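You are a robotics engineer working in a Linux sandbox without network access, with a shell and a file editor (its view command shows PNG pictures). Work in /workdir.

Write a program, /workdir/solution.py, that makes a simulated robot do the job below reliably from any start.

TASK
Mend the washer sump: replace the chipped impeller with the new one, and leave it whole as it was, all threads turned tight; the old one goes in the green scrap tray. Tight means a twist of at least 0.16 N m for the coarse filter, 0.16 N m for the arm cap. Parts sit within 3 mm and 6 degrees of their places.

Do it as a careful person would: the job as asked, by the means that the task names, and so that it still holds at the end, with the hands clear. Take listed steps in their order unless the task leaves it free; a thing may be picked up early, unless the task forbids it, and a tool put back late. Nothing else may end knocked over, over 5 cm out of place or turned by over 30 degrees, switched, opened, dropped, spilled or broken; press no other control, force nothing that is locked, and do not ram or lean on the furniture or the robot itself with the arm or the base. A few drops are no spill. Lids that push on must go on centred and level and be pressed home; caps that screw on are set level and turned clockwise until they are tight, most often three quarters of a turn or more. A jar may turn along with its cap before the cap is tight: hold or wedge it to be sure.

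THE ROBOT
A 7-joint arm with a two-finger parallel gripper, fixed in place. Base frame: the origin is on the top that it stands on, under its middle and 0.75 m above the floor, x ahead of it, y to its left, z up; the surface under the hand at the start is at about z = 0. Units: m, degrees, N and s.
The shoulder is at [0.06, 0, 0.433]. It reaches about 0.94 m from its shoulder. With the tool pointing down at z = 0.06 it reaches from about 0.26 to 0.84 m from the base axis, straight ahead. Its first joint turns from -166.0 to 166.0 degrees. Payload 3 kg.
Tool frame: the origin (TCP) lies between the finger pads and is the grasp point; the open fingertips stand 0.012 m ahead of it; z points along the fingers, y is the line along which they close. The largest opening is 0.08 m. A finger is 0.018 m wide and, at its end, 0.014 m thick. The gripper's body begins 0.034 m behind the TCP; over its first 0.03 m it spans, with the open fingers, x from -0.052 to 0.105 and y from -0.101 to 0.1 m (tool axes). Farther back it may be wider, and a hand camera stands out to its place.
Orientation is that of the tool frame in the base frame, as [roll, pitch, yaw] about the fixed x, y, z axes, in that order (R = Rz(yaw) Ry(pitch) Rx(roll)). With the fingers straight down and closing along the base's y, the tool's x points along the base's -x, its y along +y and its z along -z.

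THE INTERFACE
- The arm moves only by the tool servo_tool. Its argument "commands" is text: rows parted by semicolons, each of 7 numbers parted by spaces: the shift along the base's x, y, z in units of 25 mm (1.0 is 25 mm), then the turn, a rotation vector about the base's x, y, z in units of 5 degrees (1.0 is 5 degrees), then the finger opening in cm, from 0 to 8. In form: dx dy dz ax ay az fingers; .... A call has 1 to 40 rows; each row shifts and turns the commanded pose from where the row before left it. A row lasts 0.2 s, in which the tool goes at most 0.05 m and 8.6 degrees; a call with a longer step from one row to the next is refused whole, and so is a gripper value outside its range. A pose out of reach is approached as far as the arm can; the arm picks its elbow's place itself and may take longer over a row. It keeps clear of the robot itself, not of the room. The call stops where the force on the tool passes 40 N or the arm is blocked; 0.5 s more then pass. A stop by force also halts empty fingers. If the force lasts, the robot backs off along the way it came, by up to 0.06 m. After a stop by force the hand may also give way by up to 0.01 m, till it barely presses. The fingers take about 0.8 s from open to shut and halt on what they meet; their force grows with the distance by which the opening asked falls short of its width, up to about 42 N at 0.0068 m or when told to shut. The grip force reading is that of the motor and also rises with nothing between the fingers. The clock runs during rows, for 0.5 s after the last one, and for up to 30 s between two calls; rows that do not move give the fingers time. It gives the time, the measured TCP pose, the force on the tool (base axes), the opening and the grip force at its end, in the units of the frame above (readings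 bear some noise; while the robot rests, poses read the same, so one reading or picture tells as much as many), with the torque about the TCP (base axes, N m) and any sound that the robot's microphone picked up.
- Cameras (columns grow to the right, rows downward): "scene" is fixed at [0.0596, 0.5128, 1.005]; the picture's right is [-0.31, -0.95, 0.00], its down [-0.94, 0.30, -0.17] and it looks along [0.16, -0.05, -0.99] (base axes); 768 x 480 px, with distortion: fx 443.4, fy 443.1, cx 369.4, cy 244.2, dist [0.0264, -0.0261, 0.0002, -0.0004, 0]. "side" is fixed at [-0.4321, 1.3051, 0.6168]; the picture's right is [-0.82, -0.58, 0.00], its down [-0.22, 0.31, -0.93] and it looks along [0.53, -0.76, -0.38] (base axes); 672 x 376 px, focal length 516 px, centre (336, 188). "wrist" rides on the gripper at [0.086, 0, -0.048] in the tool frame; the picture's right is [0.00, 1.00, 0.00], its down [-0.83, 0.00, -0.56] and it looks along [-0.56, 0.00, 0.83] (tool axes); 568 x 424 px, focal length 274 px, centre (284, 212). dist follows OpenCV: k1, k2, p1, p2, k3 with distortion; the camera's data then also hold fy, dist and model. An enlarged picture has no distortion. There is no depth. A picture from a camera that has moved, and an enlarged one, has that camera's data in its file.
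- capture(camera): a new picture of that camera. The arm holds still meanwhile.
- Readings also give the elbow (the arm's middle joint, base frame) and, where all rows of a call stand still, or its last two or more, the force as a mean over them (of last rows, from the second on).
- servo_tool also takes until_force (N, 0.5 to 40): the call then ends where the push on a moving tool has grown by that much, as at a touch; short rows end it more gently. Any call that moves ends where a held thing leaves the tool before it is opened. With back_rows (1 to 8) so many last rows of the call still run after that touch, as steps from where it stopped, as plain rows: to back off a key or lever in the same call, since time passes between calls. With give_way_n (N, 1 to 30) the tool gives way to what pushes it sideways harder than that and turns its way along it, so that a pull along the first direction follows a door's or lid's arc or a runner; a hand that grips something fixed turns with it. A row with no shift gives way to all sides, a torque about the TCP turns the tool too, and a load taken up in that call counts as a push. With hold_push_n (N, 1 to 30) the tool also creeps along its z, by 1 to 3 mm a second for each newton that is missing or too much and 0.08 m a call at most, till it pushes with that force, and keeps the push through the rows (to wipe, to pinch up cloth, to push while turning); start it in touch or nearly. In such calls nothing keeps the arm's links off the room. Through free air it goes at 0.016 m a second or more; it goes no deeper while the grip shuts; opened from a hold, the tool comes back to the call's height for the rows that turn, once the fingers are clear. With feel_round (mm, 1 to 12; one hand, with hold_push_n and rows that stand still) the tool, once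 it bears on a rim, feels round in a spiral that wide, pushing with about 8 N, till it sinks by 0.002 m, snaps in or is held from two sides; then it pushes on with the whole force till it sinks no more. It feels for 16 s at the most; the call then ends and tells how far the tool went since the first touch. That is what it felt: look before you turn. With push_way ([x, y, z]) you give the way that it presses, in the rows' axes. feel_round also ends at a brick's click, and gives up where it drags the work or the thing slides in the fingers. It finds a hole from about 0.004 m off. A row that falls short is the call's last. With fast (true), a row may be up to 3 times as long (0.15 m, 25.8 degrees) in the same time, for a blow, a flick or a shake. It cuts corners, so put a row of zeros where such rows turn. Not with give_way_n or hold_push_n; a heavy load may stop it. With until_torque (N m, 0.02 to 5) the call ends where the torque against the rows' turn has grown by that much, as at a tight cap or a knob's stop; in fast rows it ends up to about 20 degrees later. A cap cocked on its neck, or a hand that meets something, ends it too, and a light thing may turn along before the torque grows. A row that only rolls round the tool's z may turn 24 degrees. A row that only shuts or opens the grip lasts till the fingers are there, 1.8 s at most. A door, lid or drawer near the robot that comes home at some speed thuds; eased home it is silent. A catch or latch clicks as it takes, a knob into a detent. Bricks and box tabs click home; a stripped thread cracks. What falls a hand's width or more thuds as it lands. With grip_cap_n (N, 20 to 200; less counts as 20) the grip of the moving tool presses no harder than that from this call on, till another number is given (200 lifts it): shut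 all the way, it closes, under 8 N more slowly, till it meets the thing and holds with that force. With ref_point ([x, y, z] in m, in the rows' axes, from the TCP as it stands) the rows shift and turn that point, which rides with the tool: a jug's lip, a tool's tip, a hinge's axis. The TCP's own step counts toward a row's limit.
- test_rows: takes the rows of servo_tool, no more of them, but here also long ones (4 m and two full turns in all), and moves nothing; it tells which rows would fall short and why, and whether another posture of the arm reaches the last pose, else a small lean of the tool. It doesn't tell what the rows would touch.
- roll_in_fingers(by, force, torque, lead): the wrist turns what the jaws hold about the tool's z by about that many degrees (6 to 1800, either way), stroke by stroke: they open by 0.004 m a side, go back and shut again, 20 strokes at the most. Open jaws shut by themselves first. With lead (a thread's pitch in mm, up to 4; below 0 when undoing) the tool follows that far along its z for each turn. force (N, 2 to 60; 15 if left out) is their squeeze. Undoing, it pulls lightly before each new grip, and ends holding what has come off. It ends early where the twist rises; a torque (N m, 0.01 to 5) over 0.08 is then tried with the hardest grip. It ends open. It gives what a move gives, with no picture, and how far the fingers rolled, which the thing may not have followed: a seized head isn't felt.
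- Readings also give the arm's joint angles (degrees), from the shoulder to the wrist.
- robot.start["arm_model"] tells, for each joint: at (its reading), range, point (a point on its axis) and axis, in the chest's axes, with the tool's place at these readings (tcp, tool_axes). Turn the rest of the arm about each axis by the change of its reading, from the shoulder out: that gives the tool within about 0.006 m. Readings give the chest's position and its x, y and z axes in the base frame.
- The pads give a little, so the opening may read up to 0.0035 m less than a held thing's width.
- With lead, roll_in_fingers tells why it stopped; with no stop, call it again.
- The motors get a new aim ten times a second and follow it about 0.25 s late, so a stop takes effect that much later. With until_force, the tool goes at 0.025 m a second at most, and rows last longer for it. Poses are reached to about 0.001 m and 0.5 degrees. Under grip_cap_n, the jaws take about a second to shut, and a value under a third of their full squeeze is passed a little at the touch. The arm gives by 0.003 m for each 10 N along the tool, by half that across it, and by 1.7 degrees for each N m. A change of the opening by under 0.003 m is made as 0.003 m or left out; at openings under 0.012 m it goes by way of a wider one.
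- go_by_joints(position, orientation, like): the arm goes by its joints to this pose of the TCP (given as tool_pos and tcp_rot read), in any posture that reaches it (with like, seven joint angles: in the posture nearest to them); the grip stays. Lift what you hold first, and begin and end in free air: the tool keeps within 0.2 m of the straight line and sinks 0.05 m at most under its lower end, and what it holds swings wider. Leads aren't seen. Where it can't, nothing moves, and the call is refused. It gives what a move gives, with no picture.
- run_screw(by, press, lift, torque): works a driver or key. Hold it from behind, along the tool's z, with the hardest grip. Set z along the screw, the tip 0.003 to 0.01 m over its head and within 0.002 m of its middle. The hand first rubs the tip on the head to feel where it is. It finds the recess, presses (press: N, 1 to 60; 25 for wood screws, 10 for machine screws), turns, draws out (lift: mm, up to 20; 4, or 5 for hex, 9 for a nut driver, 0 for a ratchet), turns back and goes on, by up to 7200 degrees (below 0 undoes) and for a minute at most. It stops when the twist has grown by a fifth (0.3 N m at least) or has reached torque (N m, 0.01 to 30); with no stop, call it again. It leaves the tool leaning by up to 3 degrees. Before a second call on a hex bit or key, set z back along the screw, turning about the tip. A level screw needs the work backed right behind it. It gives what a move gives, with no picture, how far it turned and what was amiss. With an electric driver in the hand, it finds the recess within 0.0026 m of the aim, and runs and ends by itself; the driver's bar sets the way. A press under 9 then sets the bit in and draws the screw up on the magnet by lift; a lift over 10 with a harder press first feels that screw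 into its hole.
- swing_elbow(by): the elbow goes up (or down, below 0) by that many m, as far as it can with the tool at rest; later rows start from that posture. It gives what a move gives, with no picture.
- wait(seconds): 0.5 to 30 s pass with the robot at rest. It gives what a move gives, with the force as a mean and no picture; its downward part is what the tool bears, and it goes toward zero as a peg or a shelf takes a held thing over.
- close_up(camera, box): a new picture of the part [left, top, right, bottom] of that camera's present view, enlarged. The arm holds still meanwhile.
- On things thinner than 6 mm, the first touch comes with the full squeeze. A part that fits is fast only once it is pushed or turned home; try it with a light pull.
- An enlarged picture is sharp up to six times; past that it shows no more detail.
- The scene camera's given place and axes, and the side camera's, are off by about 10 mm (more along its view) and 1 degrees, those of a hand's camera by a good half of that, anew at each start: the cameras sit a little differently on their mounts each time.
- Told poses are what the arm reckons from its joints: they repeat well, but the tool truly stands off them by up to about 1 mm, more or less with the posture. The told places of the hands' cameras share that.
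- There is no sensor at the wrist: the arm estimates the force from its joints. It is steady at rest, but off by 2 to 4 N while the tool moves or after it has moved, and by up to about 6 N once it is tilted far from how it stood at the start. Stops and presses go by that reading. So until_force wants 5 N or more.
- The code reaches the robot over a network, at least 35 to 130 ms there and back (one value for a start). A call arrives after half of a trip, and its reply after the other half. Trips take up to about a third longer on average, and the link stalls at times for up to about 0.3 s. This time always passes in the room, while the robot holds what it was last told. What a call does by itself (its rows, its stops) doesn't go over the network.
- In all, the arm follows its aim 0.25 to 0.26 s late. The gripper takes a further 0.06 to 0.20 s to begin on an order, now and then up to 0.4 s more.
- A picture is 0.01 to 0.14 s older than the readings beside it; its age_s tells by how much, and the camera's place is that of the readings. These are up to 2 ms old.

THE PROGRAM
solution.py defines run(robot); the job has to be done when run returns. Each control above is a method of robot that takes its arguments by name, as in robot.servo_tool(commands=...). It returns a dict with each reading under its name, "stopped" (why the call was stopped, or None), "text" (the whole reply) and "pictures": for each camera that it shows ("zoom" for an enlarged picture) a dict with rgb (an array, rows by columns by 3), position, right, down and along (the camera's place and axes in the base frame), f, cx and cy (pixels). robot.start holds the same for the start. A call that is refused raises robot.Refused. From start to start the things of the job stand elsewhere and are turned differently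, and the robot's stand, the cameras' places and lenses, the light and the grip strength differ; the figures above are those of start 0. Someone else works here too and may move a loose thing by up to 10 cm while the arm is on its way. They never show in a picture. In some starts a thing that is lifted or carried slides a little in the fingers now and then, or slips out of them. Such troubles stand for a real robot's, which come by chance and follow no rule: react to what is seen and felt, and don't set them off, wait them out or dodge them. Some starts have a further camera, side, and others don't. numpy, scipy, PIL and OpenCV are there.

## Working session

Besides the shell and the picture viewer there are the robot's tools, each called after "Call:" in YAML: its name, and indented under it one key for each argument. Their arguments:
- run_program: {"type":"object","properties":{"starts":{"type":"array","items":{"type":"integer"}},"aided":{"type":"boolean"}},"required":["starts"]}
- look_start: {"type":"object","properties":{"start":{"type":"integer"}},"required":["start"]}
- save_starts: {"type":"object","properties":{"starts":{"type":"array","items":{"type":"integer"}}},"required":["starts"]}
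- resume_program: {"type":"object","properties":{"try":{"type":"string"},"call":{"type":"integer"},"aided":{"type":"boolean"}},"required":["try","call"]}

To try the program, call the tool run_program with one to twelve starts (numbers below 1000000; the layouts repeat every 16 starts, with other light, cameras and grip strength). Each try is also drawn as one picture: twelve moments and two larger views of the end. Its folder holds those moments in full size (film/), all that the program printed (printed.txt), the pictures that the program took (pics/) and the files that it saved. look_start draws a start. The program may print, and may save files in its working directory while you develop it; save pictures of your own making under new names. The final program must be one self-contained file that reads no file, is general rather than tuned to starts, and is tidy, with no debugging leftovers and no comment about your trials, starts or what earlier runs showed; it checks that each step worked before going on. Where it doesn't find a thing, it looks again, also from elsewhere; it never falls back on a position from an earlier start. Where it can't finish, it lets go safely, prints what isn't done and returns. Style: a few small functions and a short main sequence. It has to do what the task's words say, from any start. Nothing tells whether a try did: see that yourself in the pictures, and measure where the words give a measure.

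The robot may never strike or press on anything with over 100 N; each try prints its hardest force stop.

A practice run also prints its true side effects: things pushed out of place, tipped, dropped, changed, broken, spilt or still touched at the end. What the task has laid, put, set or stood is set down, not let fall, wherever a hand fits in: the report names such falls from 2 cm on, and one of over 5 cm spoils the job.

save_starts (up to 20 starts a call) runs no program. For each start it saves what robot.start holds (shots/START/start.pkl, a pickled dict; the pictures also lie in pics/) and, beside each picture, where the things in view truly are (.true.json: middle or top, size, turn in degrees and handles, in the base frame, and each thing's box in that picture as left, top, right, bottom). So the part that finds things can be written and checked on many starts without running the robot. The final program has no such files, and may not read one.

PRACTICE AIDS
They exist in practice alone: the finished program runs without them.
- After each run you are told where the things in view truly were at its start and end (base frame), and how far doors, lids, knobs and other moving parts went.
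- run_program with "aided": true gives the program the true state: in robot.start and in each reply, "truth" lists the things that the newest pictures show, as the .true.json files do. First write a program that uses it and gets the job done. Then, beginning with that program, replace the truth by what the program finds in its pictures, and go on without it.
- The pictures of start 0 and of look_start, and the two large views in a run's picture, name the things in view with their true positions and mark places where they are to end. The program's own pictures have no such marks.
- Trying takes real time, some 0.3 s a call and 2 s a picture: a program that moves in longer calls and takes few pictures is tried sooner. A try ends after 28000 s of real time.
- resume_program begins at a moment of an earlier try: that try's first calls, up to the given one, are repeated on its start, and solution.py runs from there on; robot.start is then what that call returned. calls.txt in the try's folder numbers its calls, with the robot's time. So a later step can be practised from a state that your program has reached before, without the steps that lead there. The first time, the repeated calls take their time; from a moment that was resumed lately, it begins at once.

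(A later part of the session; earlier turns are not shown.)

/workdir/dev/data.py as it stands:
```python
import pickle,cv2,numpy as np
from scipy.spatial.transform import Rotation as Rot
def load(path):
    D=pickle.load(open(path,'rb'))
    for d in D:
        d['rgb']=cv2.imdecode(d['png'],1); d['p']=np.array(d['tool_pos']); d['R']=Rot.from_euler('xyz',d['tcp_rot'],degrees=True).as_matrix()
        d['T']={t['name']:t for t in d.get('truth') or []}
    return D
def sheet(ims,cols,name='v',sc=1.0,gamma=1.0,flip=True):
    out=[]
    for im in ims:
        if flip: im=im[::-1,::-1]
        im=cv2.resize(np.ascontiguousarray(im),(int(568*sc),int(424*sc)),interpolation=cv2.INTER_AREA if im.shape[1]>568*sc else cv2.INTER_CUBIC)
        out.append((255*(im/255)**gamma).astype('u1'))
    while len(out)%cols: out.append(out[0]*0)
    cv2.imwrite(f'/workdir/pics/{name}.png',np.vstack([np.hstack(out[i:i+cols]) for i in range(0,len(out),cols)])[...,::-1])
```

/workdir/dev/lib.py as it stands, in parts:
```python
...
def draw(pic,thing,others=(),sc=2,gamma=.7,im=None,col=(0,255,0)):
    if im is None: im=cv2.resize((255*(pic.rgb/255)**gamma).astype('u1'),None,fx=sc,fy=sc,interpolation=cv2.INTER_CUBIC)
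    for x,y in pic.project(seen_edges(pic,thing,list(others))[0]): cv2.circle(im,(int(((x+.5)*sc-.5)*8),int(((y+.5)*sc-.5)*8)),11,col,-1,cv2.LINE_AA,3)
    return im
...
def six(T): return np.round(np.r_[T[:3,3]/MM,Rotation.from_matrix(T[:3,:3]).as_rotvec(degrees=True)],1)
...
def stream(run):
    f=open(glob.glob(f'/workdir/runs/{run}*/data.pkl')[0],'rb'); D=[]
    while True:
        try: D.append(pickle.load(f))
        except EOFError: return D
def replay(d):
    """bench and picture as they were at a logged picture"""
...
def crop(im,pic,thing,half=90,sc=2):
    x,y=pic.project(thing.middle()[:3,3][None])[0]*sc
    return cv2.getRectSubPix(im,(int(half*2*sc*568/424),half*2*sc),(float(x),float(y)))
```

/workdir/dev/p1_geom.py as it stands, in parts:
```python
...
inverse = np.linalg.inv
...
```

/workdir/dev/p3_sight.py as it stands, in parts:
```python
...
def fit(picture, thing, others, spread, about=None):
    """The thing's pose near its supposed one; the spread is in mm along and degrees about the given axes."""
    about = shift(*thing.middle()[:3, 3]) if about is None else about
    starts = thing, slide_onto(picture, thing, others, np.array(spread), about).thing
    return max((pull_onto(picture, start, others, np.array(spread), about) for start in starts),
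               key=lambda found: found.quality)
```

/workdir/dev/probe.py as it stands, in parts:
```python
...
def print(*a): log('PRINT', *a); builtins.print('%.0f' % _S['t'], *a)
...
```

```bash
cd /workdir/dev; cat p6_job.py
```

```text
# ---------------------------------------------------------------- knowing where things are

CALIBRATION_VIEWS = [shift(0, v, z) @ downward(yaw, lean) for v, z, yaw, lean in (
    (-0.02, 0.26, -90, 0), (-0.02, 0.2, -130, 0), (-0.02, 0.2, -45, 0), (-0.08, 0.2, -90, 20))]


class Bench:
    """The arm and all that is known of the things round it."""

    def __init__(self, robot):
        self.arm, self.parts = Arm(robot), kit()
        self.board, self.leaflet, self.sump, self.tray = (thing.at(None) for thing in (BOARD, LEAFLET, SUMP, TRAY))
        self.cap, self.sieve = self.parts[0], self.parts[5]
        self.seated = self.parts[:-1]
        self.site = None                # the sump's pose at the start

    def things(self, *but):
        return [thing for thing in (STAND, self.board, self.leaflet, self.sump, self.tray, *self.parts)
                if thing.frame is not None and thing not in but]

    def others(self, *but):
        return [thing for thing in self.things(*but) if not thing.loose] + [self.arm.hand()]

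    def relief(self, *but):
        return Relief(self.things(*but), self.site[2, 3])

    def seat(self, part):
        return self.sump.frame @ shift(*np.multiply(part.seat, MM))

    def height_on_seat(self, part):
        """By how many mm a part stands above its seat; infinite if it isn't upright over it."""
        offset = inverse(self.seat(part)) @ part.frame
        yaw = heading(offset[:, 0])
        turned = abs(yaw - nearest_like(part, yaw)) if part.symmetry in (1, 2) else 0
        return offset[2, 3] / MM if np.hypot(*offset[:2, 3]) < 2.5 * MM and max(tilt(offset), turned) < 4 else np.inf

    def look_from(self, tool):
        self.arm.travel(tool, self.relief(), 80)
        if tool[2, 3] > 0.19:
            self.arm.straighten()
        return self.arm.look()

    def view(self, place, height, swing=-90):
        """A tool pose from which the hand camera sees a place well."""
        views = [shift(*place + height * UP) @ downward(heading(self.site[:, 0]) + swing + more)
                 @ shift(x=max(0.0, 0.62 * height - 0.056)) for more in (0, 30, -30, 60, -60, 90, -90, 180)]
        return next(filter(self.arm.reaches, views), views[0])

    def set_site(self, frame, height):
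        self.site = self.board.frame = self.leaflet.frame = self.sump.frame = shift(z=height - frame[2, 3]) @ level(frame)
        for part in self.seated:
            part.frame = self.seat(part)

    def glimpses(self):
        """Pictures that may show the sump, from the hand and in parts of the scene, with the arm swung about."""
        arm, start = self.arm, self.arm.tool
        for swing in (0, 35, -35, 70, -70):
            arm.rise(start[2, 3])
            arm.go(shift(*arm.shoulder) @ turn("z", swing) @ shift(*-arm.shoulder) @ start)
            yield arm.look()
            for corner in product((0.25, 0, 0.5), repeat=2):
                yield arm.close_up("scene", corner, 0.5)

    def calibrate(self, glimpse):
        """Find the hand camera's true pose, and the sump's, from several pictures of the sieve."""
        self.set_site(glimpse.frame, 0)
        self.arm.travel(self.view(carried(glimpse.frame, glimpse.places).mean(0), 0.26), self.relief())
        views = [sieve_view(self.arm.close_up("wrist", (0.2, 0.15), 0.6))]
        for tool in CALIBRATION_VIEWS:
            if views[-1]:
                self.set_site(views[-1].frame, 0)
                views.append(sieve_view(self.look_from(self.site @ tool)))
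        if not all(views):
            return False
        correction, sieve, misfit = calibrate(views[1:])
        if misfit < 0.6:
            self.arm.correction = correction
            self.set_site(sieve, sieve[2, 3] - self.sieve.seat[2] * MM)
        return misfit < 0.6

    def find_sump(self):
        return any(map(self.calibrate, filter(None, map(sieve_view, self.glimpses()))))

    def sump_seen(self, picture):
        """The sump's pose by the dots of the sieve while that is on it, else by its own edges; or None."""
        if self.sieve in self.seated:
            view = sieve_view(picture)
            return view and level(view.frame)
        frame = self.measure(picture, self.sump, (8, 8, 0, 0, 0, 3))
        if frame is None:
            shifts = range(-100, 101, 25)
            guesses = [self.sump.at(self.sump.frame @ shift(u * MM, v * MM) @ turn("z", yaw))
                       for u, v, yaw in product(shifts, shifts, (-30, -15, 0, 15, 30))]
            best = max((slide_onto(picture, guess, [], np.array((15, 15, 0, 0, 0, 9)), guess.frame) for guess in guesses),
                       key=lambda found: found.quality)
            frame = self.measure(picture, best.thing, (4, 4, 0, 0, 0, 2))
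        return frame

    def survey(self):
        """Look at the sump from above and bring its pose, and that of the parts on it, up to date."""
        for height, swing in ((0.2, -90), (0.3, -60), (0.2, -90), (0.26, -120)):
            picture = self.look_from(self.sump.frame @ shift(0, -0.02, height) @ downward(swing))
            frame = self.sump_seen(picture)
            if frame is not None:
                frame[2, 3] = self.site[2, 3]
                change, far = frame @ inverse(self.sump.frame), apart(frame, self.sump.frame) > 0.02
                for thing in (self.sump, *self.seated):
                    thing.frame = change @ thing.frame
                if not far:
                    return picture
        raise Trouble("the sump was not seen")

    def measure(self, picture, thing, spread, about=None):
        """A thing's pose near its supposed one, or None if the picture doesn't show it there."""
        if thing.name == self.sieve.name:
            view = sieve_view(picture)
            return view and view.frame
        others = [other for other in self.others() if other.name != thing.name]
        found = fit(picture, thing, others, spread, about)
        return found.thing.frame if found.quality > GOOD_FIT else None

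    def confirm(self, picture, thing):
        """A thing's pose if the picture shows it about where it is supposed to be, else None."""
        leaning, spin = 5 * (tilt(thing.frame) > 6), 5 * (thing.symmetry > 0)
        guess = thing if leaning else thing.at(level(thing.frame))
        frame = self.measure(picture, guess, (7, 7, 2 + leaning, leaning, leaning, spin))
        return frame if frame is not None and apart(thing.at(frame).middle(), thing.middle()) < 9 * MM else None

    def seek(self, picture, thing):
        """A thing's pose anywhere in a picture, or None."""
        if thing is self.sieve:
            return self.measure(picture, thing, None)
        likely = [self.seat(thing)] if thing in self.parts else []
        return search(picture, thing, self.others(thing), self.relief(thing, self.leaflet), likely)

    def vantages(self, thing):
        """Pictures of the place where a thing was last, then of the whole bench."""
        places = [(-0.17, -0.09), (-0.2, -0.3), (0.05, -0.2), (-0.3, 0.05), (0.25, 0), (0, 0.03), (-0.42, -0.25)]
        views = [self.view(carried(self.site, np.array([u, v, 0]))[0], 0.26) for u, v in places]
        if thing.frame is not None:
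            views = [self.view(thing.frame[:3, 3] * (1, 1, 0), 0.24, swing) for swing in (-90, 30)] + views
        for view in filter(self.arm.reaches, views):
            yield self.look_from(view)
        yield self.arm.look("scene")

    def locate(self, thing):
        """Find a thing, from further off and elsewhere if need be, and measure it from close by."""
        height, swing = thing.seen_from
        guesses = (self.seek(picture, thing) for picture in self.vantages(thing))
        for guess in chain([] if thing.loose else [thing.frame], guesses):
            for more in (0, 30, -30):
                if guess is not None:
                    thing.frame, thing.loose = guess, True
                    picture = self.look_from(self.view(thing.middle()[:3, 3], height, swing + more))
                    found = self.confirm(picture, thing)
                    if found is not None:
                        thing.frame, thing.loose = found, False
                        return True
                    guess = self.seek(picture, thing)
        raise Trouble(f"the {thing.name} was not found")

    def look_at_load(self):
        """Measure how the part lies in the fingers."""
        arm, part = self.arm, self.arm.load
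        frame = self.measure(arm.look(), part, (7, 1.5, 7, 0, 0, 3 * (part.symmetry > 0)), arm.tool)
        if frame is not None and apart(frame, part.frame) < 0.02:
            part.frame, arm.in_hand = frame, inverse(arm.tool) @ frame
            return True


# ---------------------------------------------------------------- taking and setting down

SPARE = 18      # mm by which the open fingers are wider than what they take
MAX_LEAN = 45
HEAVY = 9       # N, more than any part weighs
SEATED = 3      # mm by which a part may seem to stand off its seat


def choose_hold(bench, part):
    """The best hold on a loose part that the arm reaches and for which there is room."""
    arm, relief = bench.arm, bench.relief(part)
    choices = []
    for cost, grip, width in holds(part):
        tool = part.frame @ grip
        leaning = 180 - tilt(tool)
        if leaning <= MAX_LEAN and abs(tool[2, 1]) < 0.6 and arm.reaches(tool):
            skin = carried(tool, hand_skin(min(width + SPARE, 80)))
            if relief.lack(skin, 2) < 0:
                yaw = abs(wrap(heading(tool[:, 1]) + 90 - heading(bench.site[:, 0]) - part.swing))
                choices.append((cost + 0.1 * leaning + 0.03 * yaw + 8 * (relief.lack(skin, 12) > 0), grip, width))
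    for _, grip, width in sorted(choices, key=lambda choice: choice[0]):
        if hand(width + 4, part.frame @ grip).distance(part.skin()).min() > 0:
            return grip, width
    raise Trouble(f"there is no room to take the {part.name}")


def take(bench, part):
    """Close the fingers on a part that has just been seen, and undo its thread if it is on one."""
    arm, height = bench.arm, bench.height_on_seat(part)
    if height < part.thread + SEATED:
        yaw = heading((inverse(bench.sump.frame) @ part.frame)[:, 0]) if part.symmetry else 0
        part.frame = above(bench.seat(part), height * (height > SEATED)) @ turn("z", yaw)
        grip, width = turn("z", -nearest_like(part, yaw)) @ part.grip(), part.width
    else:
        grip, width = choose_hold(bench, part)
    opening = min(width + SPARE, 80)
    arm.travel(part.frame @ grip, bench.relief(), opening)
    arm.shunned.append(part.frame @ grip)
    if arm.lower(part.frame @ grip, 12) > 3:
        raise Trouble(f"the fingers met something on the way to the {part.name}")
    arm.fingers(0)
    if abs(arm.width - width) > 5:
        arm.fingers(opening)
        raise Trouble(f"the fingers did not close on the {part.name}")
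    if part.thread and height < part.thread + SEATED:
        arm.screw(-360 * part.thread / part.pitch - 720, part.pitch)
        if "come off" not in arm.stop:
            arm.fingers(opening)
            raise Trouble(f"the {part.name} did not come off its thread")
    arm.load, arm.in_hand = part, inverse(grip)
    risen, weight = arm.pull(10)
    if risen < 8 or weight > HEAVY:
        arm.press(HEAVY + 3)
        arm.release()
        raise Trouble(f"the {part.name} is stuck")
    arm.shunned.pop()
    bench.seated = [other for other in bench.seated if other is not part]


def nearest_like(part, yaw):
    """The nearest turn about its axis after which a part looks as before."""
    return round(yaw * part.symmetry / 360) * 360 / part.symmetry if part.symmetry else yaw


def standing(bench, part, places, room):
    """Tool poses that set the held part on level ground at these places, as upright as it can be,
    with so many mm free round it and with room for the hand."""
    arm, relief = bench.arm, bench.relief(part)
    fingers, body = hand_skin(min(arm.width + SPARE, 80)), part.at(arm.in_hand).skin()

    def badness(lean):
        gap = np.subtract(*(carried(downward(0, lean), points)[:, 2].min() for points in (body, fingers)))
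        return tilt(downward(0, lean) @ arm.in_hand) + 3 * max(gap / MM, 0)

    lean = min(range(-MAX_LEAN, MAX_LEAN + 1), key=badness)
    for place, more in product(places, (0, 30, -30, 60, -60, 90, -90, 135, 180)):
        tool = downward(heading(bench.site[:, 0]) + part.swing + more, lean)
        tool = shift(*place - part.at(tool @ arm.in_hand).middle()[:3, 3]) @ tool
        points, hand_points = carried(tool, body), carried(tool, fingers)
        ground = relief.under(0.8 * points + 0.2 * place).min()
        if arm.reaches(above(tool, 130)) and arm.reaches(tool) and relief.under(points, room).max() < ground + MM:
            rise = ground - min(points[:, 2].min(), hand_points[:, 2].min())
            if relief.lack(hand_points, 6) < rise + 0.1 * MM:
                yield shift(z=rise) @ tool


def set_down(bench, part, tool):
    arm = bench.arm
    arm.travel(tool, bench.relief(part))
    before = arm.in_hand
    bench.look_at_load()
    tool = shift(z=(tool @ before)[2, 3] - (tool @ arm.in_hand)[2, 3]) @ tool
    if arm.lower(tool, 7, beyond=10) > 6 or not arm.stop:
        return False
    part.loose = tilt(part.frame) > 5
    part.frame = part.frame if part.loose else level(part.frame)
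    arm.release()
    return True


def park(bench, part):
    """Set the held part down at its resting place, or at the nearest free one."""
    grid = np.array(list(product(range(-380, 331, 10), range(-380, 101, 10))))
    grid = grid[np.argsort(np.linalg.norm(grid - part.rest, axis=1))]
    places = carried(bench.site, np.c_[grid, 0 * grid[:, 0]] * MM)
    for _ in range(3):
        tools = chain(standing(bench, part, places[:150], 30), standing(bench, part, places, 16))
        tool = next(tools, None)
        if tool is None:
            break
        if set_down(bench, part, tool):
            return
        places = places[np.linalg.norm((places - part.middle()[:3, 3])[:, :2], axis=1) > 0.09]
    raise Trouble(f"there is no place for the {part.name}")


def let_go(bench):
    """Set down whatever is held, and rise."""
    arm = bench.arm
    with suppress(Trouble):
        if arm.load:
            park(bench, arm.load)
    with suppress(Trouble):
        if arm.load:
            arm.lower(shift(z=-arm.tool[2, 3]) @ arm.tool, 7)
            arm.load.loose = True
            arm.release()
    arm.rise(0.22)
    arm.straighten()


# ---------------------------------------------------------------- fitting

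OFFSETS = [(0, 0), (0, 0)] + [(reach * np.cos(angle), reach * np.sin(angle))
                              for reach in (1.2, 2.2) for angle in np.arange(5) * 0.8 * np.pi + reach]


def press_home(arm, part):
    """Press a push fit onto its seat. Gives whether it then withstands a light pull."""
    arm.press(part.push)
    risen, weight = arm.pull(2.2)
    arm.press(part.push)
    return risen < 0.7 and weight > 3.5


def insert(bench, part):
    """Lower the held part onto its seat, or onto the start of its thread, and open the fingers."""
    arm, seat = bench.arm, bench.seat(part)
    yaw = heading((inverse(seat) @ seat @ part.grip())[:, 1]) - heading(inverse(arm.in_hand)[:, 1])
    seat = seat @ turn("z", nearest_like(part, wrap(yaw)))
    arm.travel(above(seat, part.entry) @ inverse(arm.in_hand), bench.relief(part))
    for attempt, offset in enumerate(OFFSETS):
        if attempt in (0, 1, 7) and not bench.look_at_load():
            raise Trouble(f"the {part.name} was not seen in the fingers")
        tool = shift(*np.multiply(offset, MM)) @ seat @ inverse(arm.in_hand)
        arm.go(above(tool, part.entry + 4), step=20)
        arm.lower(above(tool, max(part.entry - 6, part.thread + 2)), 12)
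        if not arm.stop:
            arm.lower(above(tool, part.thread), 12, beyond=6)
        gap = (arm.tool[2, 3] - tool[2, 3]) / MM - part.thread - 0.1 * attempt
        if (gap < 3 and press_home(arm, part)) if part.push else gap < 1.7:
            arm.release()
            return
        arm.go(raised(arm.tool, tool[2, 3] + (part.entry + 6) * MM), step=20)
    raise Trouble(f"the {part.name} did not go in")


def tighten(bench, part):
    """Screw down a part that stands on its thread until the twist rises, then give it a firm last turn."""
    arm, opening = bench.arm, min(part.width + SPARE, 80)
    height = np.clip((part.frame[2, 3] - bench.seat(part)[2, 3]) / MM, 0, part.thread)
    tool = above(bench.seat(part), height + 0.5) @ part.grip()
    if apart(arm.tool, tool) > 0.01:
        arm.travel(tool, bench.relief(), opening)
        arm.lower(tool, 12)
    arm.go(tool)
    rolled = arm.screw(360 * height / part.pitch + 330, part.pitch, torque=0.25)
    risen = "rose to the torque" in arm.stop
    arm.fingers(opening)
    if not risen or height - rolled * part.pitch / 360 > 2:
        raise Trouble(f"the {part.name} did not screw down")
    if arm.joints[6] > 60:
        arm.go(arm.tool @ turn("z", -50))
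    arm.fingers(0)
    arm.go(arm.tool @ turn("z", 30), until_torque=0.6)
    arm.fingers(opening)
    part.frame = bench.seat(part)


def is_seated(bench, part):
    """Whether a part is seen on its seat, from above the sump or else from close by."""
    frame = bench.measure(bench.survey(), part, (3, 3, 4, 0, 0, {2: 12, 6: 30}.get(part.symmetry, 0)))
    if frame is None or not abs(bench.height_on_seat(part.at(frame))) < SEATED:
        bench.locate(part)
    else:
        part.frame = frame
    return abs(bench.height_on_seat(part)) < SEATED


# ---------------------------------------------------------------- the steps of the job

def find(bench, part):
    if part in bench.seated:
        is_seated(bench, part)
    else:
        bench.locate(part)


def take_off(bench, part):
    find(bench, part)
    take(bench, part)
    park(bench, part)
    return True


def scrap(bench, part):
    """Whether a part is seen in the tray. If it isn't, it is taken there."""
    bench.locate(bench.tray)
    find(bench, part)
    if bench.tray.solids[-1].distance(carried(inverse(bench.tray.frame), part.middle()[:3, 3]) * (1, 1, 0) + 0.01 * UP) < 0:
        return True
    take(bench, part)
    tool = next(standing(bench, part, [bench.tray.frame[:3, 3]], 4), None)
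    if tool is None or not set_down(bench, part, tool):
        raise Trouble(f"the {part.name} could not be set in the tray")


def put_on(bench, part):
    bench.locate(part)
    if bench.height_on_seat(part) > part.thread + SEATED:
        upright = tilt(part.frame) < 6
        take(bench, part)
        if not upright or tilt(bench.arm.in_hand @ part.grip()) > 12:
            park(bench, part)
            return False
        insert(bench, part)
    if part.thread:
        tighten(bench, part)
    if is_seated(bench, part):
        bench.seated.append(part)
        return True


def take_stock(bench, everything):
    """Look again at the sump, and if asked for all that lies about."""
    with suppress(Trouble):
        bench.survey()
    for thing in everything * bench.things(STAND, bench.board, bench.leaflet, bench.sump, *bench.seated):
        with suppress(Trouble):
            bench.locate(thing)


def persist(bench, step, *things):
    """Try a step until it reports success, letting go safely after each mishap."""
    for attempt in range(10):
        try:
            if attempt and bench.site is not None:
                take_stock(bench, everything=attempt in (3, 6))
            if step(bench, *things):
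                return True
        except (Trouble, bench.arm.robot.Refused) as trouble:
            print("Trying again:", trouble)
            let_go(bench)
    return False


def run(robot):
    bench = Bench(robot)
    *covering, old, new = bench.parts
    steps = [("find the sump", Bench.find_sump)]
    steps += [(f"find the {thing.name}", Bench.locate, thing) for thing in (bench.tray, new)]
    steps += [(f"take off the {part.name}", take_off, part) for part in covering]
    steps += [(f"put the {old.name} in the tray", scrap, old)]
    steps += [(f"fit the {part.name}", put_on, part) for part in (new, *reversed(covering))]
    steps += [(f"see that the {old.name} is still in the tray", scrap, old)]
    while steps and persist(bench, *steps[0][1:]):
        steps.pop(0)
    let_go(bench)
    print("Not done: " + "; ".join(step[0] for step in steps) if steps else "The sump is mended.")
```

```bash
cd /workdir; cat dev/probe.py; cat dev/lib.py; cat dev/lg.sh; cat dev/ed.py; ls runs | tail -30
```

```text
# ================================================================ development probe
import pickle, time, traceback, builtins
_LOG = open('log.txt', 'w'); _DATA = open('data.pkl', 'wb'); _S = {'t': 0, 'n': 0, 'bench': None, 'depth': 0, 'truth': {}, 'pic': -1, 'held': set()}
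def log(*a): builtins.print('%6.1f c%-3d' % (_S['t'], _S['n']), '  ' * _S['depth'], *a, file=_LOG, flush=True)
def print(*a): log('PRINT', *a); builtins.print('%.0f' % _S['t'], *a)
def _six(T):
    if T is None or not np.ndim(T): return str(T)
    b = _S['bench']; T = inverse(b.site) @ T if b and b.site is not None else T
    return '(%.1f %.1f %.1f y%.1f t%.1f)' % (*T[:3, 3] / MM, heading(T[:, 1]) - 90, tilt(T))
def _fmt(x):
    if isinstance(x, Fit): return 'q%.2f n%d ' % (x.quality, 0 if x.pixels is None else len(x.pixels)) + _six(x.thing.frame)
    if isinstance(x, SieveView): return 'n%d ' % len(x.pixels) + _six(x.frame)
    if isinstance(x, Thing): return x.name + _six(x.frame)
    if isinstance(x, np.ndarray) and x.shape == (4, 4): return _six(x)
    if isinstance(x, (float, np.floating)): return '%.2f' % x
    if isinstance(x, (tuple, list)): return '[' + ' '.join(map(_fmt, x[:6])) + ']'
    if isinstance(x, (Bench, Arm, Relief, Picture)): return ''
    return str(x)[:60].replace('\n', '')
def _trace(owner, name, before=True, args=True):
    f = owner[name] if isinstance(owner, dict) else getattr(owner, name)
    def g(*a, **k):
        what = name + ' ' + (' '.join(filter(None, map(_fmt, a))) if args is True else ' '.join(_fmt(a[i]) for i in args)); t = time.process_time()
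        if before: log('>', what); _S['depth'] += 1
        try: r = f(*a, **k)
        finally: _S['depth'] -= before
        t = time.process_time() - t
        log('<' if before else '=', name if before else what, '->', _fmt(r), '[%.1fs]' % t if t > 1 else '', _S['bench'].arm.stop[:50] if name in ('lower', 'screw', 'press') else '', 'z %.1f' % (_S['bench'].arm.tool[2, 3] / MM) if name in ('press', 'pull') else '')
        return r
    owner.__setitem__(name, g) if isinstance(owner, dict) else setattr(owner, name, g)
for _n in ('take_off', 'scrap', 'put_on', 'insert', 'tighten', 'park', 'let_go', 'is_seated', 'take'): _trace(globals(), _n)
for _n in ('choose_hold', 'set_down'): _trace(globals(), _n, False)
_search0 = search
for _n in ('fit', 'search'): _trace(globals(), _n, False, (1,))
_trace(globals(), 'sieve_view', False, ()); _trace(globals(), 'calibrate', False, ())
_trace(Bench, 'locate'); _trace(Arm, 'lower', False); _trace(Arm, 'screw', False); _trace(Arm, 'pull', False); _trace(Arm, 'press', False); _trace(Arm, 'jump', False)
_search = search
def search(picture, thing, *a, **k):
    global fit
    keep, fit = fit, _fit
    try: return _search(picture, thing, *a, **k)
    finally: fit = keep
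_fit = [c.cell_contents for c in fit.__closure__ if callable(c.cell_contents)][0]
_lal = Bench.look_at_load
def _look_at_load(self):
    before = self.arm.in_hand; r = _lal(self); d = self.arm.in_hand @ inverse(before)
    log('in hand', r, np.round((self.arm.in_hand - before)[:3, 3] / MM, 1), np.round(Rotation.from_matrix(d[:3, :3]).as_rotvec(degrees=True), 1)); return r
Bench.look_at_load = _look_at_load
_init = Bench.__init__
def _binit(self, robot): _S['bench'] = self; _init(self, robot)
Bench.__init__ = _binit
class _Robot:
    def __init__(self, robot): self.r, self.start, self.Refused = robot, robot.start, robot.Refused
    def __getattr__(self, name):
        def call(**k):
            k = _hook(self, name, k)
            r = getattr(self.r, name)(**k); _S['n'] += 1; _S['t'] = r.get('t', _S['t']); b = _S['bench']
            if b.arm.load: _S['held'].add(b.arm.load.name)
            if name == 'test_rows' and 'would fall short' in r: log('SHORT', r['would fall short'])
            sound = [l for l in r['text'].splitlines() if 'sound' in l and 'none' not in l]
            if sound: log('SOUND', sound)
            if r['stopped'] and not ('until_force' in k and 'changed by as much' in r['stopped']) or name == 'go_by_joints': log('STOP', name, r['stopped'], r.get('joint angles'))
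            if name == 'capture':
                _S['pic'] += 1; pic = r['pictures'][k['camera']]; e = {a: v for a, v in pic.items() if a != 'rgb'}
                e.update(png=cv2.imencode('.png', pic['rgb'])[1], cam=k['camera'], tool=b.arm.tool, width=b.arm.width, corr=b.arm.correction, site=b.site, truth=r.get('truth'), seated=[p.name for p in b.seated],
                         frames={t.name: (t.frame, t.loose) for t in (b.sump, b.tray, *b.parts)}, load=b.arm.load and b.arm.load.name, t=_S['t'])
                pickle.dump(e, _DATA); _DATA.flush(); log('PIC', _S['pic'], k['camera'], _six(b.arm.tool), b.arm.joints)
                for t in [t for t in r.get('truth') or [] if 'yaw' in t and 'leaflet' not in t['name'] and 'board' not in t['name'] and 'green' not in t['name']]:
                    c = np.array(t.get('centre', t.get('top'))); old = _S['truth'].get(t['name']); _S['truth'][t['name']] = c, t['yaw'], _S['t']
                    if old is not None and np.linalg.norm(old[0] - c) > .008 and t['name'] not in _S['held'] and b.site is not None:
                        log('MOVED', t['name'], np.round(carried(inverse(b.site), old[0])[0] / MM), np.round(carried(inverse(b.site), c)[0] / MM), 'yaw %.0f' % wrap(old[1] - t['yaw']), 'last seen', old[2])
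                    if not (b.arm.load and b.arm.load.name == t['name']): _S['held'].discard(t['name'])
                    if b.site is not None and (old is None or np.abs(old[0] - c).max() > .0015 or abs(wrap(old[1] - t['yaw'])) > 1.5):
                        log('   truth', t['name'], np.round(carried(inverse(b.site), c)[0] / MM, 1), 'yaw %.0f' % wrap(t['yaw'] - heading(b.site[:, 0])), 'tilt', t.get('tilt'))
            return r
        return call
def _hook(robot, name, k): return k
_run = run
def run(robot):
    try: _run(_Robot(robot))
    except Exception: log(traceback.format_exc()); raise
    finally: log('cpu', time.process_time())
import os
for _f in ('p1_geom','p2_things','p3_sight','p3b_find','p4_room','p3c_search','p5_arm','p6_job'):
    if os.path.exists(f'/workdir/dev/{_f}.py'): exec(compile(open(f'/workdir/dev/{_f}.py').read(),f'/workdir/dev/{_f}.py','exec'))
from data import load,sheet
import time
np.set_printoptions(suppress=True,linewidth=200)
NOM=pose([0.086,0,-0.048],Rotation.from_matrix(np.c_[[0,1,0],[-0.8273,0,-0.5616],[-0.5616,0,0.8273]]).as_matrix())
def attach(D,x):
    for d in D:
        p=Picture.of(d); d['tool']=p.camera@inverse(NOM); p.camera=d['tool']@pose(NOM[:3,3]+x[:3],NOM[:3,:3]@Rotation.from_rotvec(x[3:6]).as_matrix()); d['pic']=p
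def draw(pic,thing,others=(),sc=2,gamma=.7,im=None,col=(0,255,0)):
    if im is None: im=cv2.resize((255*(pic.rgb/255)**gamma).astype('u1'),None,fx=sc,fy=sc,interpolation=cv2.INTER_CUBIC)
    for x,y in pic.project(seen_edges(pic,thing,list(others))[0]): cv2.circle(im,(int(((x+.5)*sc-.5)*8),int(((y+.5)*sc-.5)*8)),11,col,-1,cv2.LINE_AA,3)
    return im
def truthpose(t): return shift(*t['centre'])@turn('z',t['yaw'])@shift(z=-t['size'][2]/2)
def six(T): return np.round(np.r_[T[:3,3]/MM,Rotation.from_matrix(T[:3,:3]).as_rotvec(degrees=True)],1)
import pickle,glob
class _R: pass
def stream(run):
    f=open(glob.glob(f'/workdir/runs/{run}*/data.pkl')[0],'rb'); D=[]
    while True:
        try: D.append(pickle.load(f))
        except EOFError: return D
def replay(d):
    """bench and picture as they were at a logged picture"""
    r=_R(); r.start=pickle.load(open('/workdir/shots/3/start.pkl','rb')); b=Bench(r)
    d['rgb']=cv2.imdecode(d['png'],1); p=Picture.of(d)
    if d['cam']=='wrist': p.camera=p.camera@d['corr']
    b.site=b.board.frame=b.leaflet.frame=d['site']; b.arm.tool=d['tool']; b.arm.width=d['width']; b.K={t.name:t for t in (b.sump,b.tray,*b.parts)}
    for n,(f,l) in d['frames'].items(): b.K[n].frame,b.K[n].loose=f,l
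    b.seated=[b.K[n] for n in d['seated']]; b.T={t['name']:t for t in d['truth'] or []}
    if d['load']: b.arm.load=b.K[d['load']]; b.arm.in_hand=inverse(d['tool'])@b.arm.load.frame
    return b,p
def crop(im,pic,thing,half=90,sc=2):
    x,y=pic.project(thing.middle()[:3,3][None])[0]*sc
    return cv2.getRectSubPix(im,(int(half*2*sc*568/424),half*2*sc),(float(x),float(y)))
#!/bin/bash
# short digest of logs: lg.sh RUN
for f in /workdir/runs/$1*/log.txt; do echo "== $f"; awk '
/PRINT|DROPPED|SHORT|MOVED|Traceback|Error|SOUND|search|calibrate|cpu/ {print substr($0,1,150); next}
/STOP/ && !/go_by_joints None|come off its|rose to the torque|torque grew/ {print substr($0,1,170); next}
/in hand None/ {print; next}
/in hand True/ {s=$0; sub(/.*True \[/,"",s); split(s,a,/[] ]+/); m=0; k=0; for(i=1;k<3&&i<=5;i++){ if(a[i]!=""){k++; m+=a[i]*a[i]} } if (m>3.2) print substr($0,1,120); next}
/> insert/ {nm=$0; sub(/.*> insert /,"",nm); sub(/\(.*/,"",nm); ins=1; r=""; next}
ins && /= lower/ {s=$0; sub(/.*-> /,"",s); split(s,a," "); if (s ~ /stopped/) r=r " " a[1]; next}
/< insert/ {ins=0; out=out " | " substr(nm,1,6) r}
/= screw/ {s=$0; sub(/.*-> /,"",s); split(s,a," "); sc=sc " " a[1]}
END {print "INS" out; print "SCREW" sc}' $f | sed 's/   */  /g'; done
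def sub(f,a,b):
    s=open(f).read(); assert s.count(a)==1,(f,s.count(a),a); open(f,'w').write(s.replace(a,b))
def between(f,a,b,new):
    s=open(f).read(); i=s.index(a); j=s.index(b,i); open(f,'w').write(s[:i]+new+s[j:])
025_start111
025_start112
025_start113
025_start114
025_start115
026_start106
027_start107
028_start107
029_start106
030_start107
031_start107
032_start107
033_start107
034_start107
035_start106
035_start110
035_start111
035_start114
036_start109
036_start112
036_start200
036_start201
036_start202
036_start203
036_start204
036_start205
036_start206
036_start207
036_start208
036_start209
```

```bash
cd /workdir; grep -n -B25 -A25 "not seen in the fingers" runs/036_start201/log.txt | cut -c1-220 | head -120
```

```text
386- 673.7 c314      = lower (76.3 0.3 136.7 y-180.1 t180.0) 12 -> -0.05   
387- 676.8 c315      = lower (76.3 0.3 112.7 y-180.1 t180.0) 12 -> -0.05  stopped in row 12: the force on the tool changed b 
388- 678.2 c316    < insert -> None   
389- 678.2 c316    > is_seated spray arm(75.1 0.0 97.9 y-0.0 t0.1)
390- 683.2 c320      PIC 49 wrist (-0.7 -20.2 200.4 y89.8 t179.7) [-15.7, 4.1, 19.7, 156.5, -3.4, 19.5, 52.4]
391- 683.2 c320         truth spray arm [ 75.9   0.8 105.5] yaw -0 tilt 0
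392- 683.2 c320      = sieve_view  -> n811 (-0.5 0.1 67.9 y-0.1 t0.2)   
393- 683.2 c320      = fit spray arm(75.1 0.0 97.9 y-0.0 t0.1) -> q0.44 n314 (75.8 -0.5 98.3 y-0.0 t0.1)   
394- 683.2 c320    < is_seated -> True   
395- 683.2 c320  < put_on -> True [1.2s]  
396- 683.2 c320  > put_on arm cap(-339.8 -270.6 -0.3 y-0.2 t0.0)
397- 683.2 c320    > locate arm cap(-339.8 -270.6 -0.3 y-0.2 t0.0)
398- 688.0 c323      PIC 50 wrist (-339.8 -270.3 98.2 y89.8 t180.0) [29.6, 47.9, 15.1, 101.6, -20.6, 33.3, 102.5]
399- 688.0 c323      = fit arm cap(-339.8 -270.6 -0.3 y-0.2 t0.0) -> q0.41 n80 (-340.1 -271.1 -0.4 y-0.2 t0.0)   
400- 688.0 c323    < locate -> True   
401- 688.0 c323    > take arm cap(-340.1 -271.1 -0.4 y-0.2 t0.0)
402- 688.0 c323      = choose_hold arm cap(-340.1 -271.1 -0.4 y-0.2 t0.0) -> [(346.7 -319.6 12.5 y-135.0 t180.0) 32]   
403- 696.3 c326      = lower (-340.1 -271.1 13.6 y89.8 t180.0) 12 -> 0.92   
404- 699.2 c328      = pull 10 -> [9.00 1.50]   z 25.1
405- 699.2 c328    < take -> None   
406- 699.2 c328    > insert arm cap(-340.3 -271.8 9.6 y-0.2 t0.0)
407- 705.2 c332      PIC 51 wrist (75.1 -0.7 155.4 y89.9 t180.0) [-26.9, 10.0, 16.9, 161.6, -18.5, 9.2, 53.1]
408- 705.2 c332         truth arm cap [ 75.2   1.5 148.5] yaw 179 tilt 0
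409- 705.2 c332      = fit arm cap(75.1 -0.7 141.4 y-0.1 t0.0) -> q0.14 n86 (75.4 0.0 141.4 y-0.1 t0.0)   
410- 705.2 c332      in hand None [0. 0. 0.] [0. 0. 0.]
411: 705.2 c332  PRINT Trying again: the arm cap was not seen in the fingers
412- 705.2 c332  > let_go 
413- 705.2 c332    > park arm cap(75.1 -0.7 141.4 y-0.1 t0.0)
414- 710.7 c335      PIC 52 wrist (-339.8 -270.2 28.9 y-269.7 t179.8) [31.5, 57.3, 12.7, 96.1, -22.4, 29.4, 103.0]
415- 710.7 c335         truth arm cap [-339.9 -267.9   22.5] yaw 180 tilt 0
416- 710.7 c335      = fit arm cap(-339.8 -270.2 14.9 y0.3 t0.2) -> q0.24 n86 (-339.4 -266.1 12.1 y0.3 t0.2)   
417- 710.7 c335      in hand True [-4.1 -0.4  2.8] [0. 0. 0.]
418- 713.9 c336      = lower (-340.0 -270.0 16.6 y-270.0 t180.0) 7 -> -2.32  stopped in row 11: the force on the tool changed b 
419- 715.2 c337      = set_down arm cap(75.1 -0.7 141.4 y-0.1 t0.0) (-340.0 -270.0 13.8 y-270.0 t180.0) -> True   
420- 715.2 c337    < park -> None   
421- 718.0 c338  < let_go -> None   
422- 722.0 c341  PIC 53 wrist (-0.2 -20.0 200.5 y89.9 t179.9) [-7.9, 3.9, 12.2, 156.6, -2.6, 19.5, 51.8]
423- 722.0 c341     truth arm cap [-339.9 -267.9    7.5] yaw 179 tilt 0
424- 722.0 c341  = sieve_view  -> n809 (-0.5 0.0 68.0 y-0.1 t0.2)   
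425- 722.0 c341  > put_on arm cap(-339.4 -265.3 -2.5 y-0.1 t0.0)
426- 722.0 c341    > locate arm cap(-339.4 -265.3 -2.5 y-0.1 t0.0)
427- 726.5 c344      PIC 54 wrist (-339.8 -265.2 98.7 y89.8 t179.8) [32.2, 47.2, 11.9, 101.9, -15.9, 32.5, 99.0]
428- 726.5 c344      = fit arm cap(-339.4 -265.3 -2.5 y-0.1 t0.0) -> q0.41 n79 (-340.0 -268.4 -0.4 y-0.1 t0.0)   
429- 726.5 c344    < locate -> True   
430- 726.5 c344    > take arm cap(-340.0 -268.4 -0.4 y-0.1 t0.0)
431- 726.5 c344      = choose_hold arm cap(-340.0 -268.4 -0.4 y-0.1 t0.0) -> [(346.7 -319.6 12.5 y-135.0 t180.0) 32]   
432- 734.2 c347      = lower (-340.0 -268.4 13.6 y89.9 t180.0) 12 -> -0.38   
433- 737.1 c349      = pull 10 -> [10.10 -0.20]   z 24.9
434- 737.1 c349    < take -> None   
435- 737.1 c349    > insert arm cap(-339.6 -267.8 9.4 y-0.2 t0.4)
436- 743.1 c353      PIC 55 wrist (75.9 -0.8 155.0 y89.5 t179.8) [-22.1, 9.8, 13.0, 161.8, -14.6, 9.1, 50.7]
```

```bash
cd /workdir; grep -n -B15 -A15 "is stuck" runs/036_start200/log.txt | cut -c1-220 | head -80; awk '$0 ~ /t=4[78]/' runs/036_start200/calls.txt | head; head -5 runs/036_start200/calls.txt
```

```text
257- 462.4 c212         truth pump cover [-71.7  -0.1  44.6] yaw -0 tilt 0
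258- 462.4 c212      = fit sump(0.1 -0.1 0.0 y-0.1 t0.0) -> q0.30 n1072 (0.2 -0.4 -0.0 y-0.1 t0.0)   
259- 462.4 c212      = fit pump cover(-71.6 -0.2 26.1 y-0.2 t0.2) -> q0.52 n158 (-71.8 -0.7 27.0 y-0.2 t0.2)   
260- 462.4 c212    < is_seated -> True   
261- 462.4 c212  < put_on -> True [1.9s]  
262- 462.4 c212  > put_on flat sieve(310.6 89.4 11.8 y-269.7 t0.0)
263- 462.4 c212    > locate flat sieve(310.6 89.4 11.8 y-269.7 t0.0)
264- 466.9 c215      PIC 35 wrist (353.7 89.4 184.0 y-179.7 t179.6) [-34.7, 4.3, -16.8, 160.8, 4.0, 15.5, -100.7]
265- 466.9 c215      = sieve_view  -> n1100 (310.7 89.4 12.0 y-269.6 t0.2)   
266- 466.9 c215    < locate -> True   
267- 466.9 c215    > take flat sieve(310.7 89.4 12.0 y-269.6 t0.2)
268- 466.9 c215      = choose_hold flat sieve(310.7 89.4 12.0 y-269.6 t0.2) -> [(328.4 -338.3 19.6 y-45.1 t172.0) 14]   
269- 475.5 c218      = lower (285.7 89.3 33.0 y-89.6 t172.1) 12 -> -0.05   
270- 478.3 c220      = pull 10 -> [10.00 14.80]   z 44.3
271- 481.9 c221      = press 12 -> None  stopped in row 15: the force on the tool changed b z 34.3
272: 483.1 c222  PRINT Trying again: the flat sieve is stuck
273- 483.1 c222  > let_go 
274- 485.7 c223  < let_go -> None   
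275- 494.0 c226  STOP go_by_joints None [3.3, 3.5, 1.4, 156.7, -0.5, 19.8, 50.5]
276- 494.0 c226  = jump (1.0 -20.6 201.8 y89.6 t179.9) -> None   
277- 494.0 c227  PIC 36 wrist (1.0 -20.8 201.7 y89.6 t179.9) [3.3, 3.5, 1.4, 156.7, -0.5, 19.8, 50.5]
278- 494.0 c227  = fit sump(0.2 -0.4 0.0 y-0.1 t0.0) -> q0.29 n1077 (0.2 -0.2 -0.0 y-0.1 t0.0)   
279- 494.0 c227  > put_on flat sieve(310.6 89.6 12.0 y-269.7 t0.2)
280- 494.0 c227    > locate flat sieve(310.6 89.6 12.0 y-269.7 t0.2)
281- 498.4 c230      PIC 37 wrist (354.2 90.1 183.7 y-180.1 t179.9) [-36.5, 4.4, -15.0, 160.9, 4.6, 15.0, -100.9]
282- 498.4 c230      = sieve_view  -> n1100 (311.3 89.5 11.9 y-269.6 t0.2)   
283- 498.4 c230    < locate -> True   
284- 498.4 c230    > take flat sieve(311.3 89.5 11.9 y-269.6 t0.2)
285- 498.4 c230      = choose_hold flat sieve(311.3 89.5 11.9 y-269.6 t0.2) -> [(328.4 -338.3 19.6 y-45.1 t152.0) 14]   
286- 509.6 c233      = lower (286.2 89.4 32.9 y-89.6 t152.1) 12 -> 0.33   
287- 512.4 c235      = pull 10 -> [10.00 1.20]   z 44.7
1 0.8 s servo_tool
2 1.6 s servo_tool
3 1.6 s capture
4 2.1 s test_rows
5 4.5 s servo_tool
```

```bash
cd /workdir/dev; cat data.py | head -40; cat > t18.py <<'E'
from lib import *
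D=stream('036_start201')
ims=[]
for i in (51,52,55):
    b,p=replay(D[i]); part=b.arm.load
    others=[o for o in b.others() if o.name!=part.name]
    f=fit(p,part,others,(7,1.5,7,0,0,0),b.arm.tool)
    print(i,f.quality,six(inverse(b.arm.tool)@f.thing.frame),six(b.arm.in_hand))
    im=draw(p,f.thing,others,sc=3)
    raw=cv2.resize((255*(p.rgb/255)**.7).astype('u1'),None,fx=3,fy=3,interpolation=cv2.INTER_CUBIC)
    ims+= [crop(raw,p,part,70,3),crop(im,p,part,70,3)]
sheet(ims,2)
E
python3 t18.py
```

```text
import pickle,cv2,numpy as np
from scipy.spatial.transform import Rotation as Rot
def load(path):
    D=pickle.load(open(path,'rb'))
    for d in D:
        d['rgb']=cv2.imdecode(d['png'],1); d['p']=np.array(d['tool_pos']); d['R']=Rot.from_euler('xyz',d['tcp_rot'],degrees=True).as_matrix()
        d['T']={t['name']:t for t in d.get('truth') or []}
    return D
def sheet(ims,cols,name='v',sc=1.0,gamma=1.0,flip=True):
    out=[]
    for im in ims:
        if flip: im=im[::-1,::-1]
        im=cv2.resize(np.ascontiguousarray(im),(int(568*sc),int(424*sc)),interpolation=cv2.INTER_AREA if im.shape[1]>568*sc else cv2.INTER_CUBIC)
        out.append((255*(im/255)**gamma).astype('u1'))
    while len(out)%cols: out.append(out[0]*0)
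    cv2.imwrite(f'/workdir/pics/{name}.png',np.vstack([np.hstack(out[i:i+cols]) for i in range(0,len(out),cols)])[...,::-1])
51 0.1406016180731372 [  -0.8   -0.3   14.   127.3 -127.3    0. ] [   0.     0.    14.  -127.3  127.3    0. ]
52 0.23892193785919674 [  -4.1   -0.4   16.8 -127.3  127.3    0. ] [  -0.     0.    14.  -127.3  127.3    0. ]
55 0.20272314591290366 [   0.    -0.    13.1  127.3 -127.3    0. ] [   0.     0.    14.  -127.3  127.3    0. ]
```

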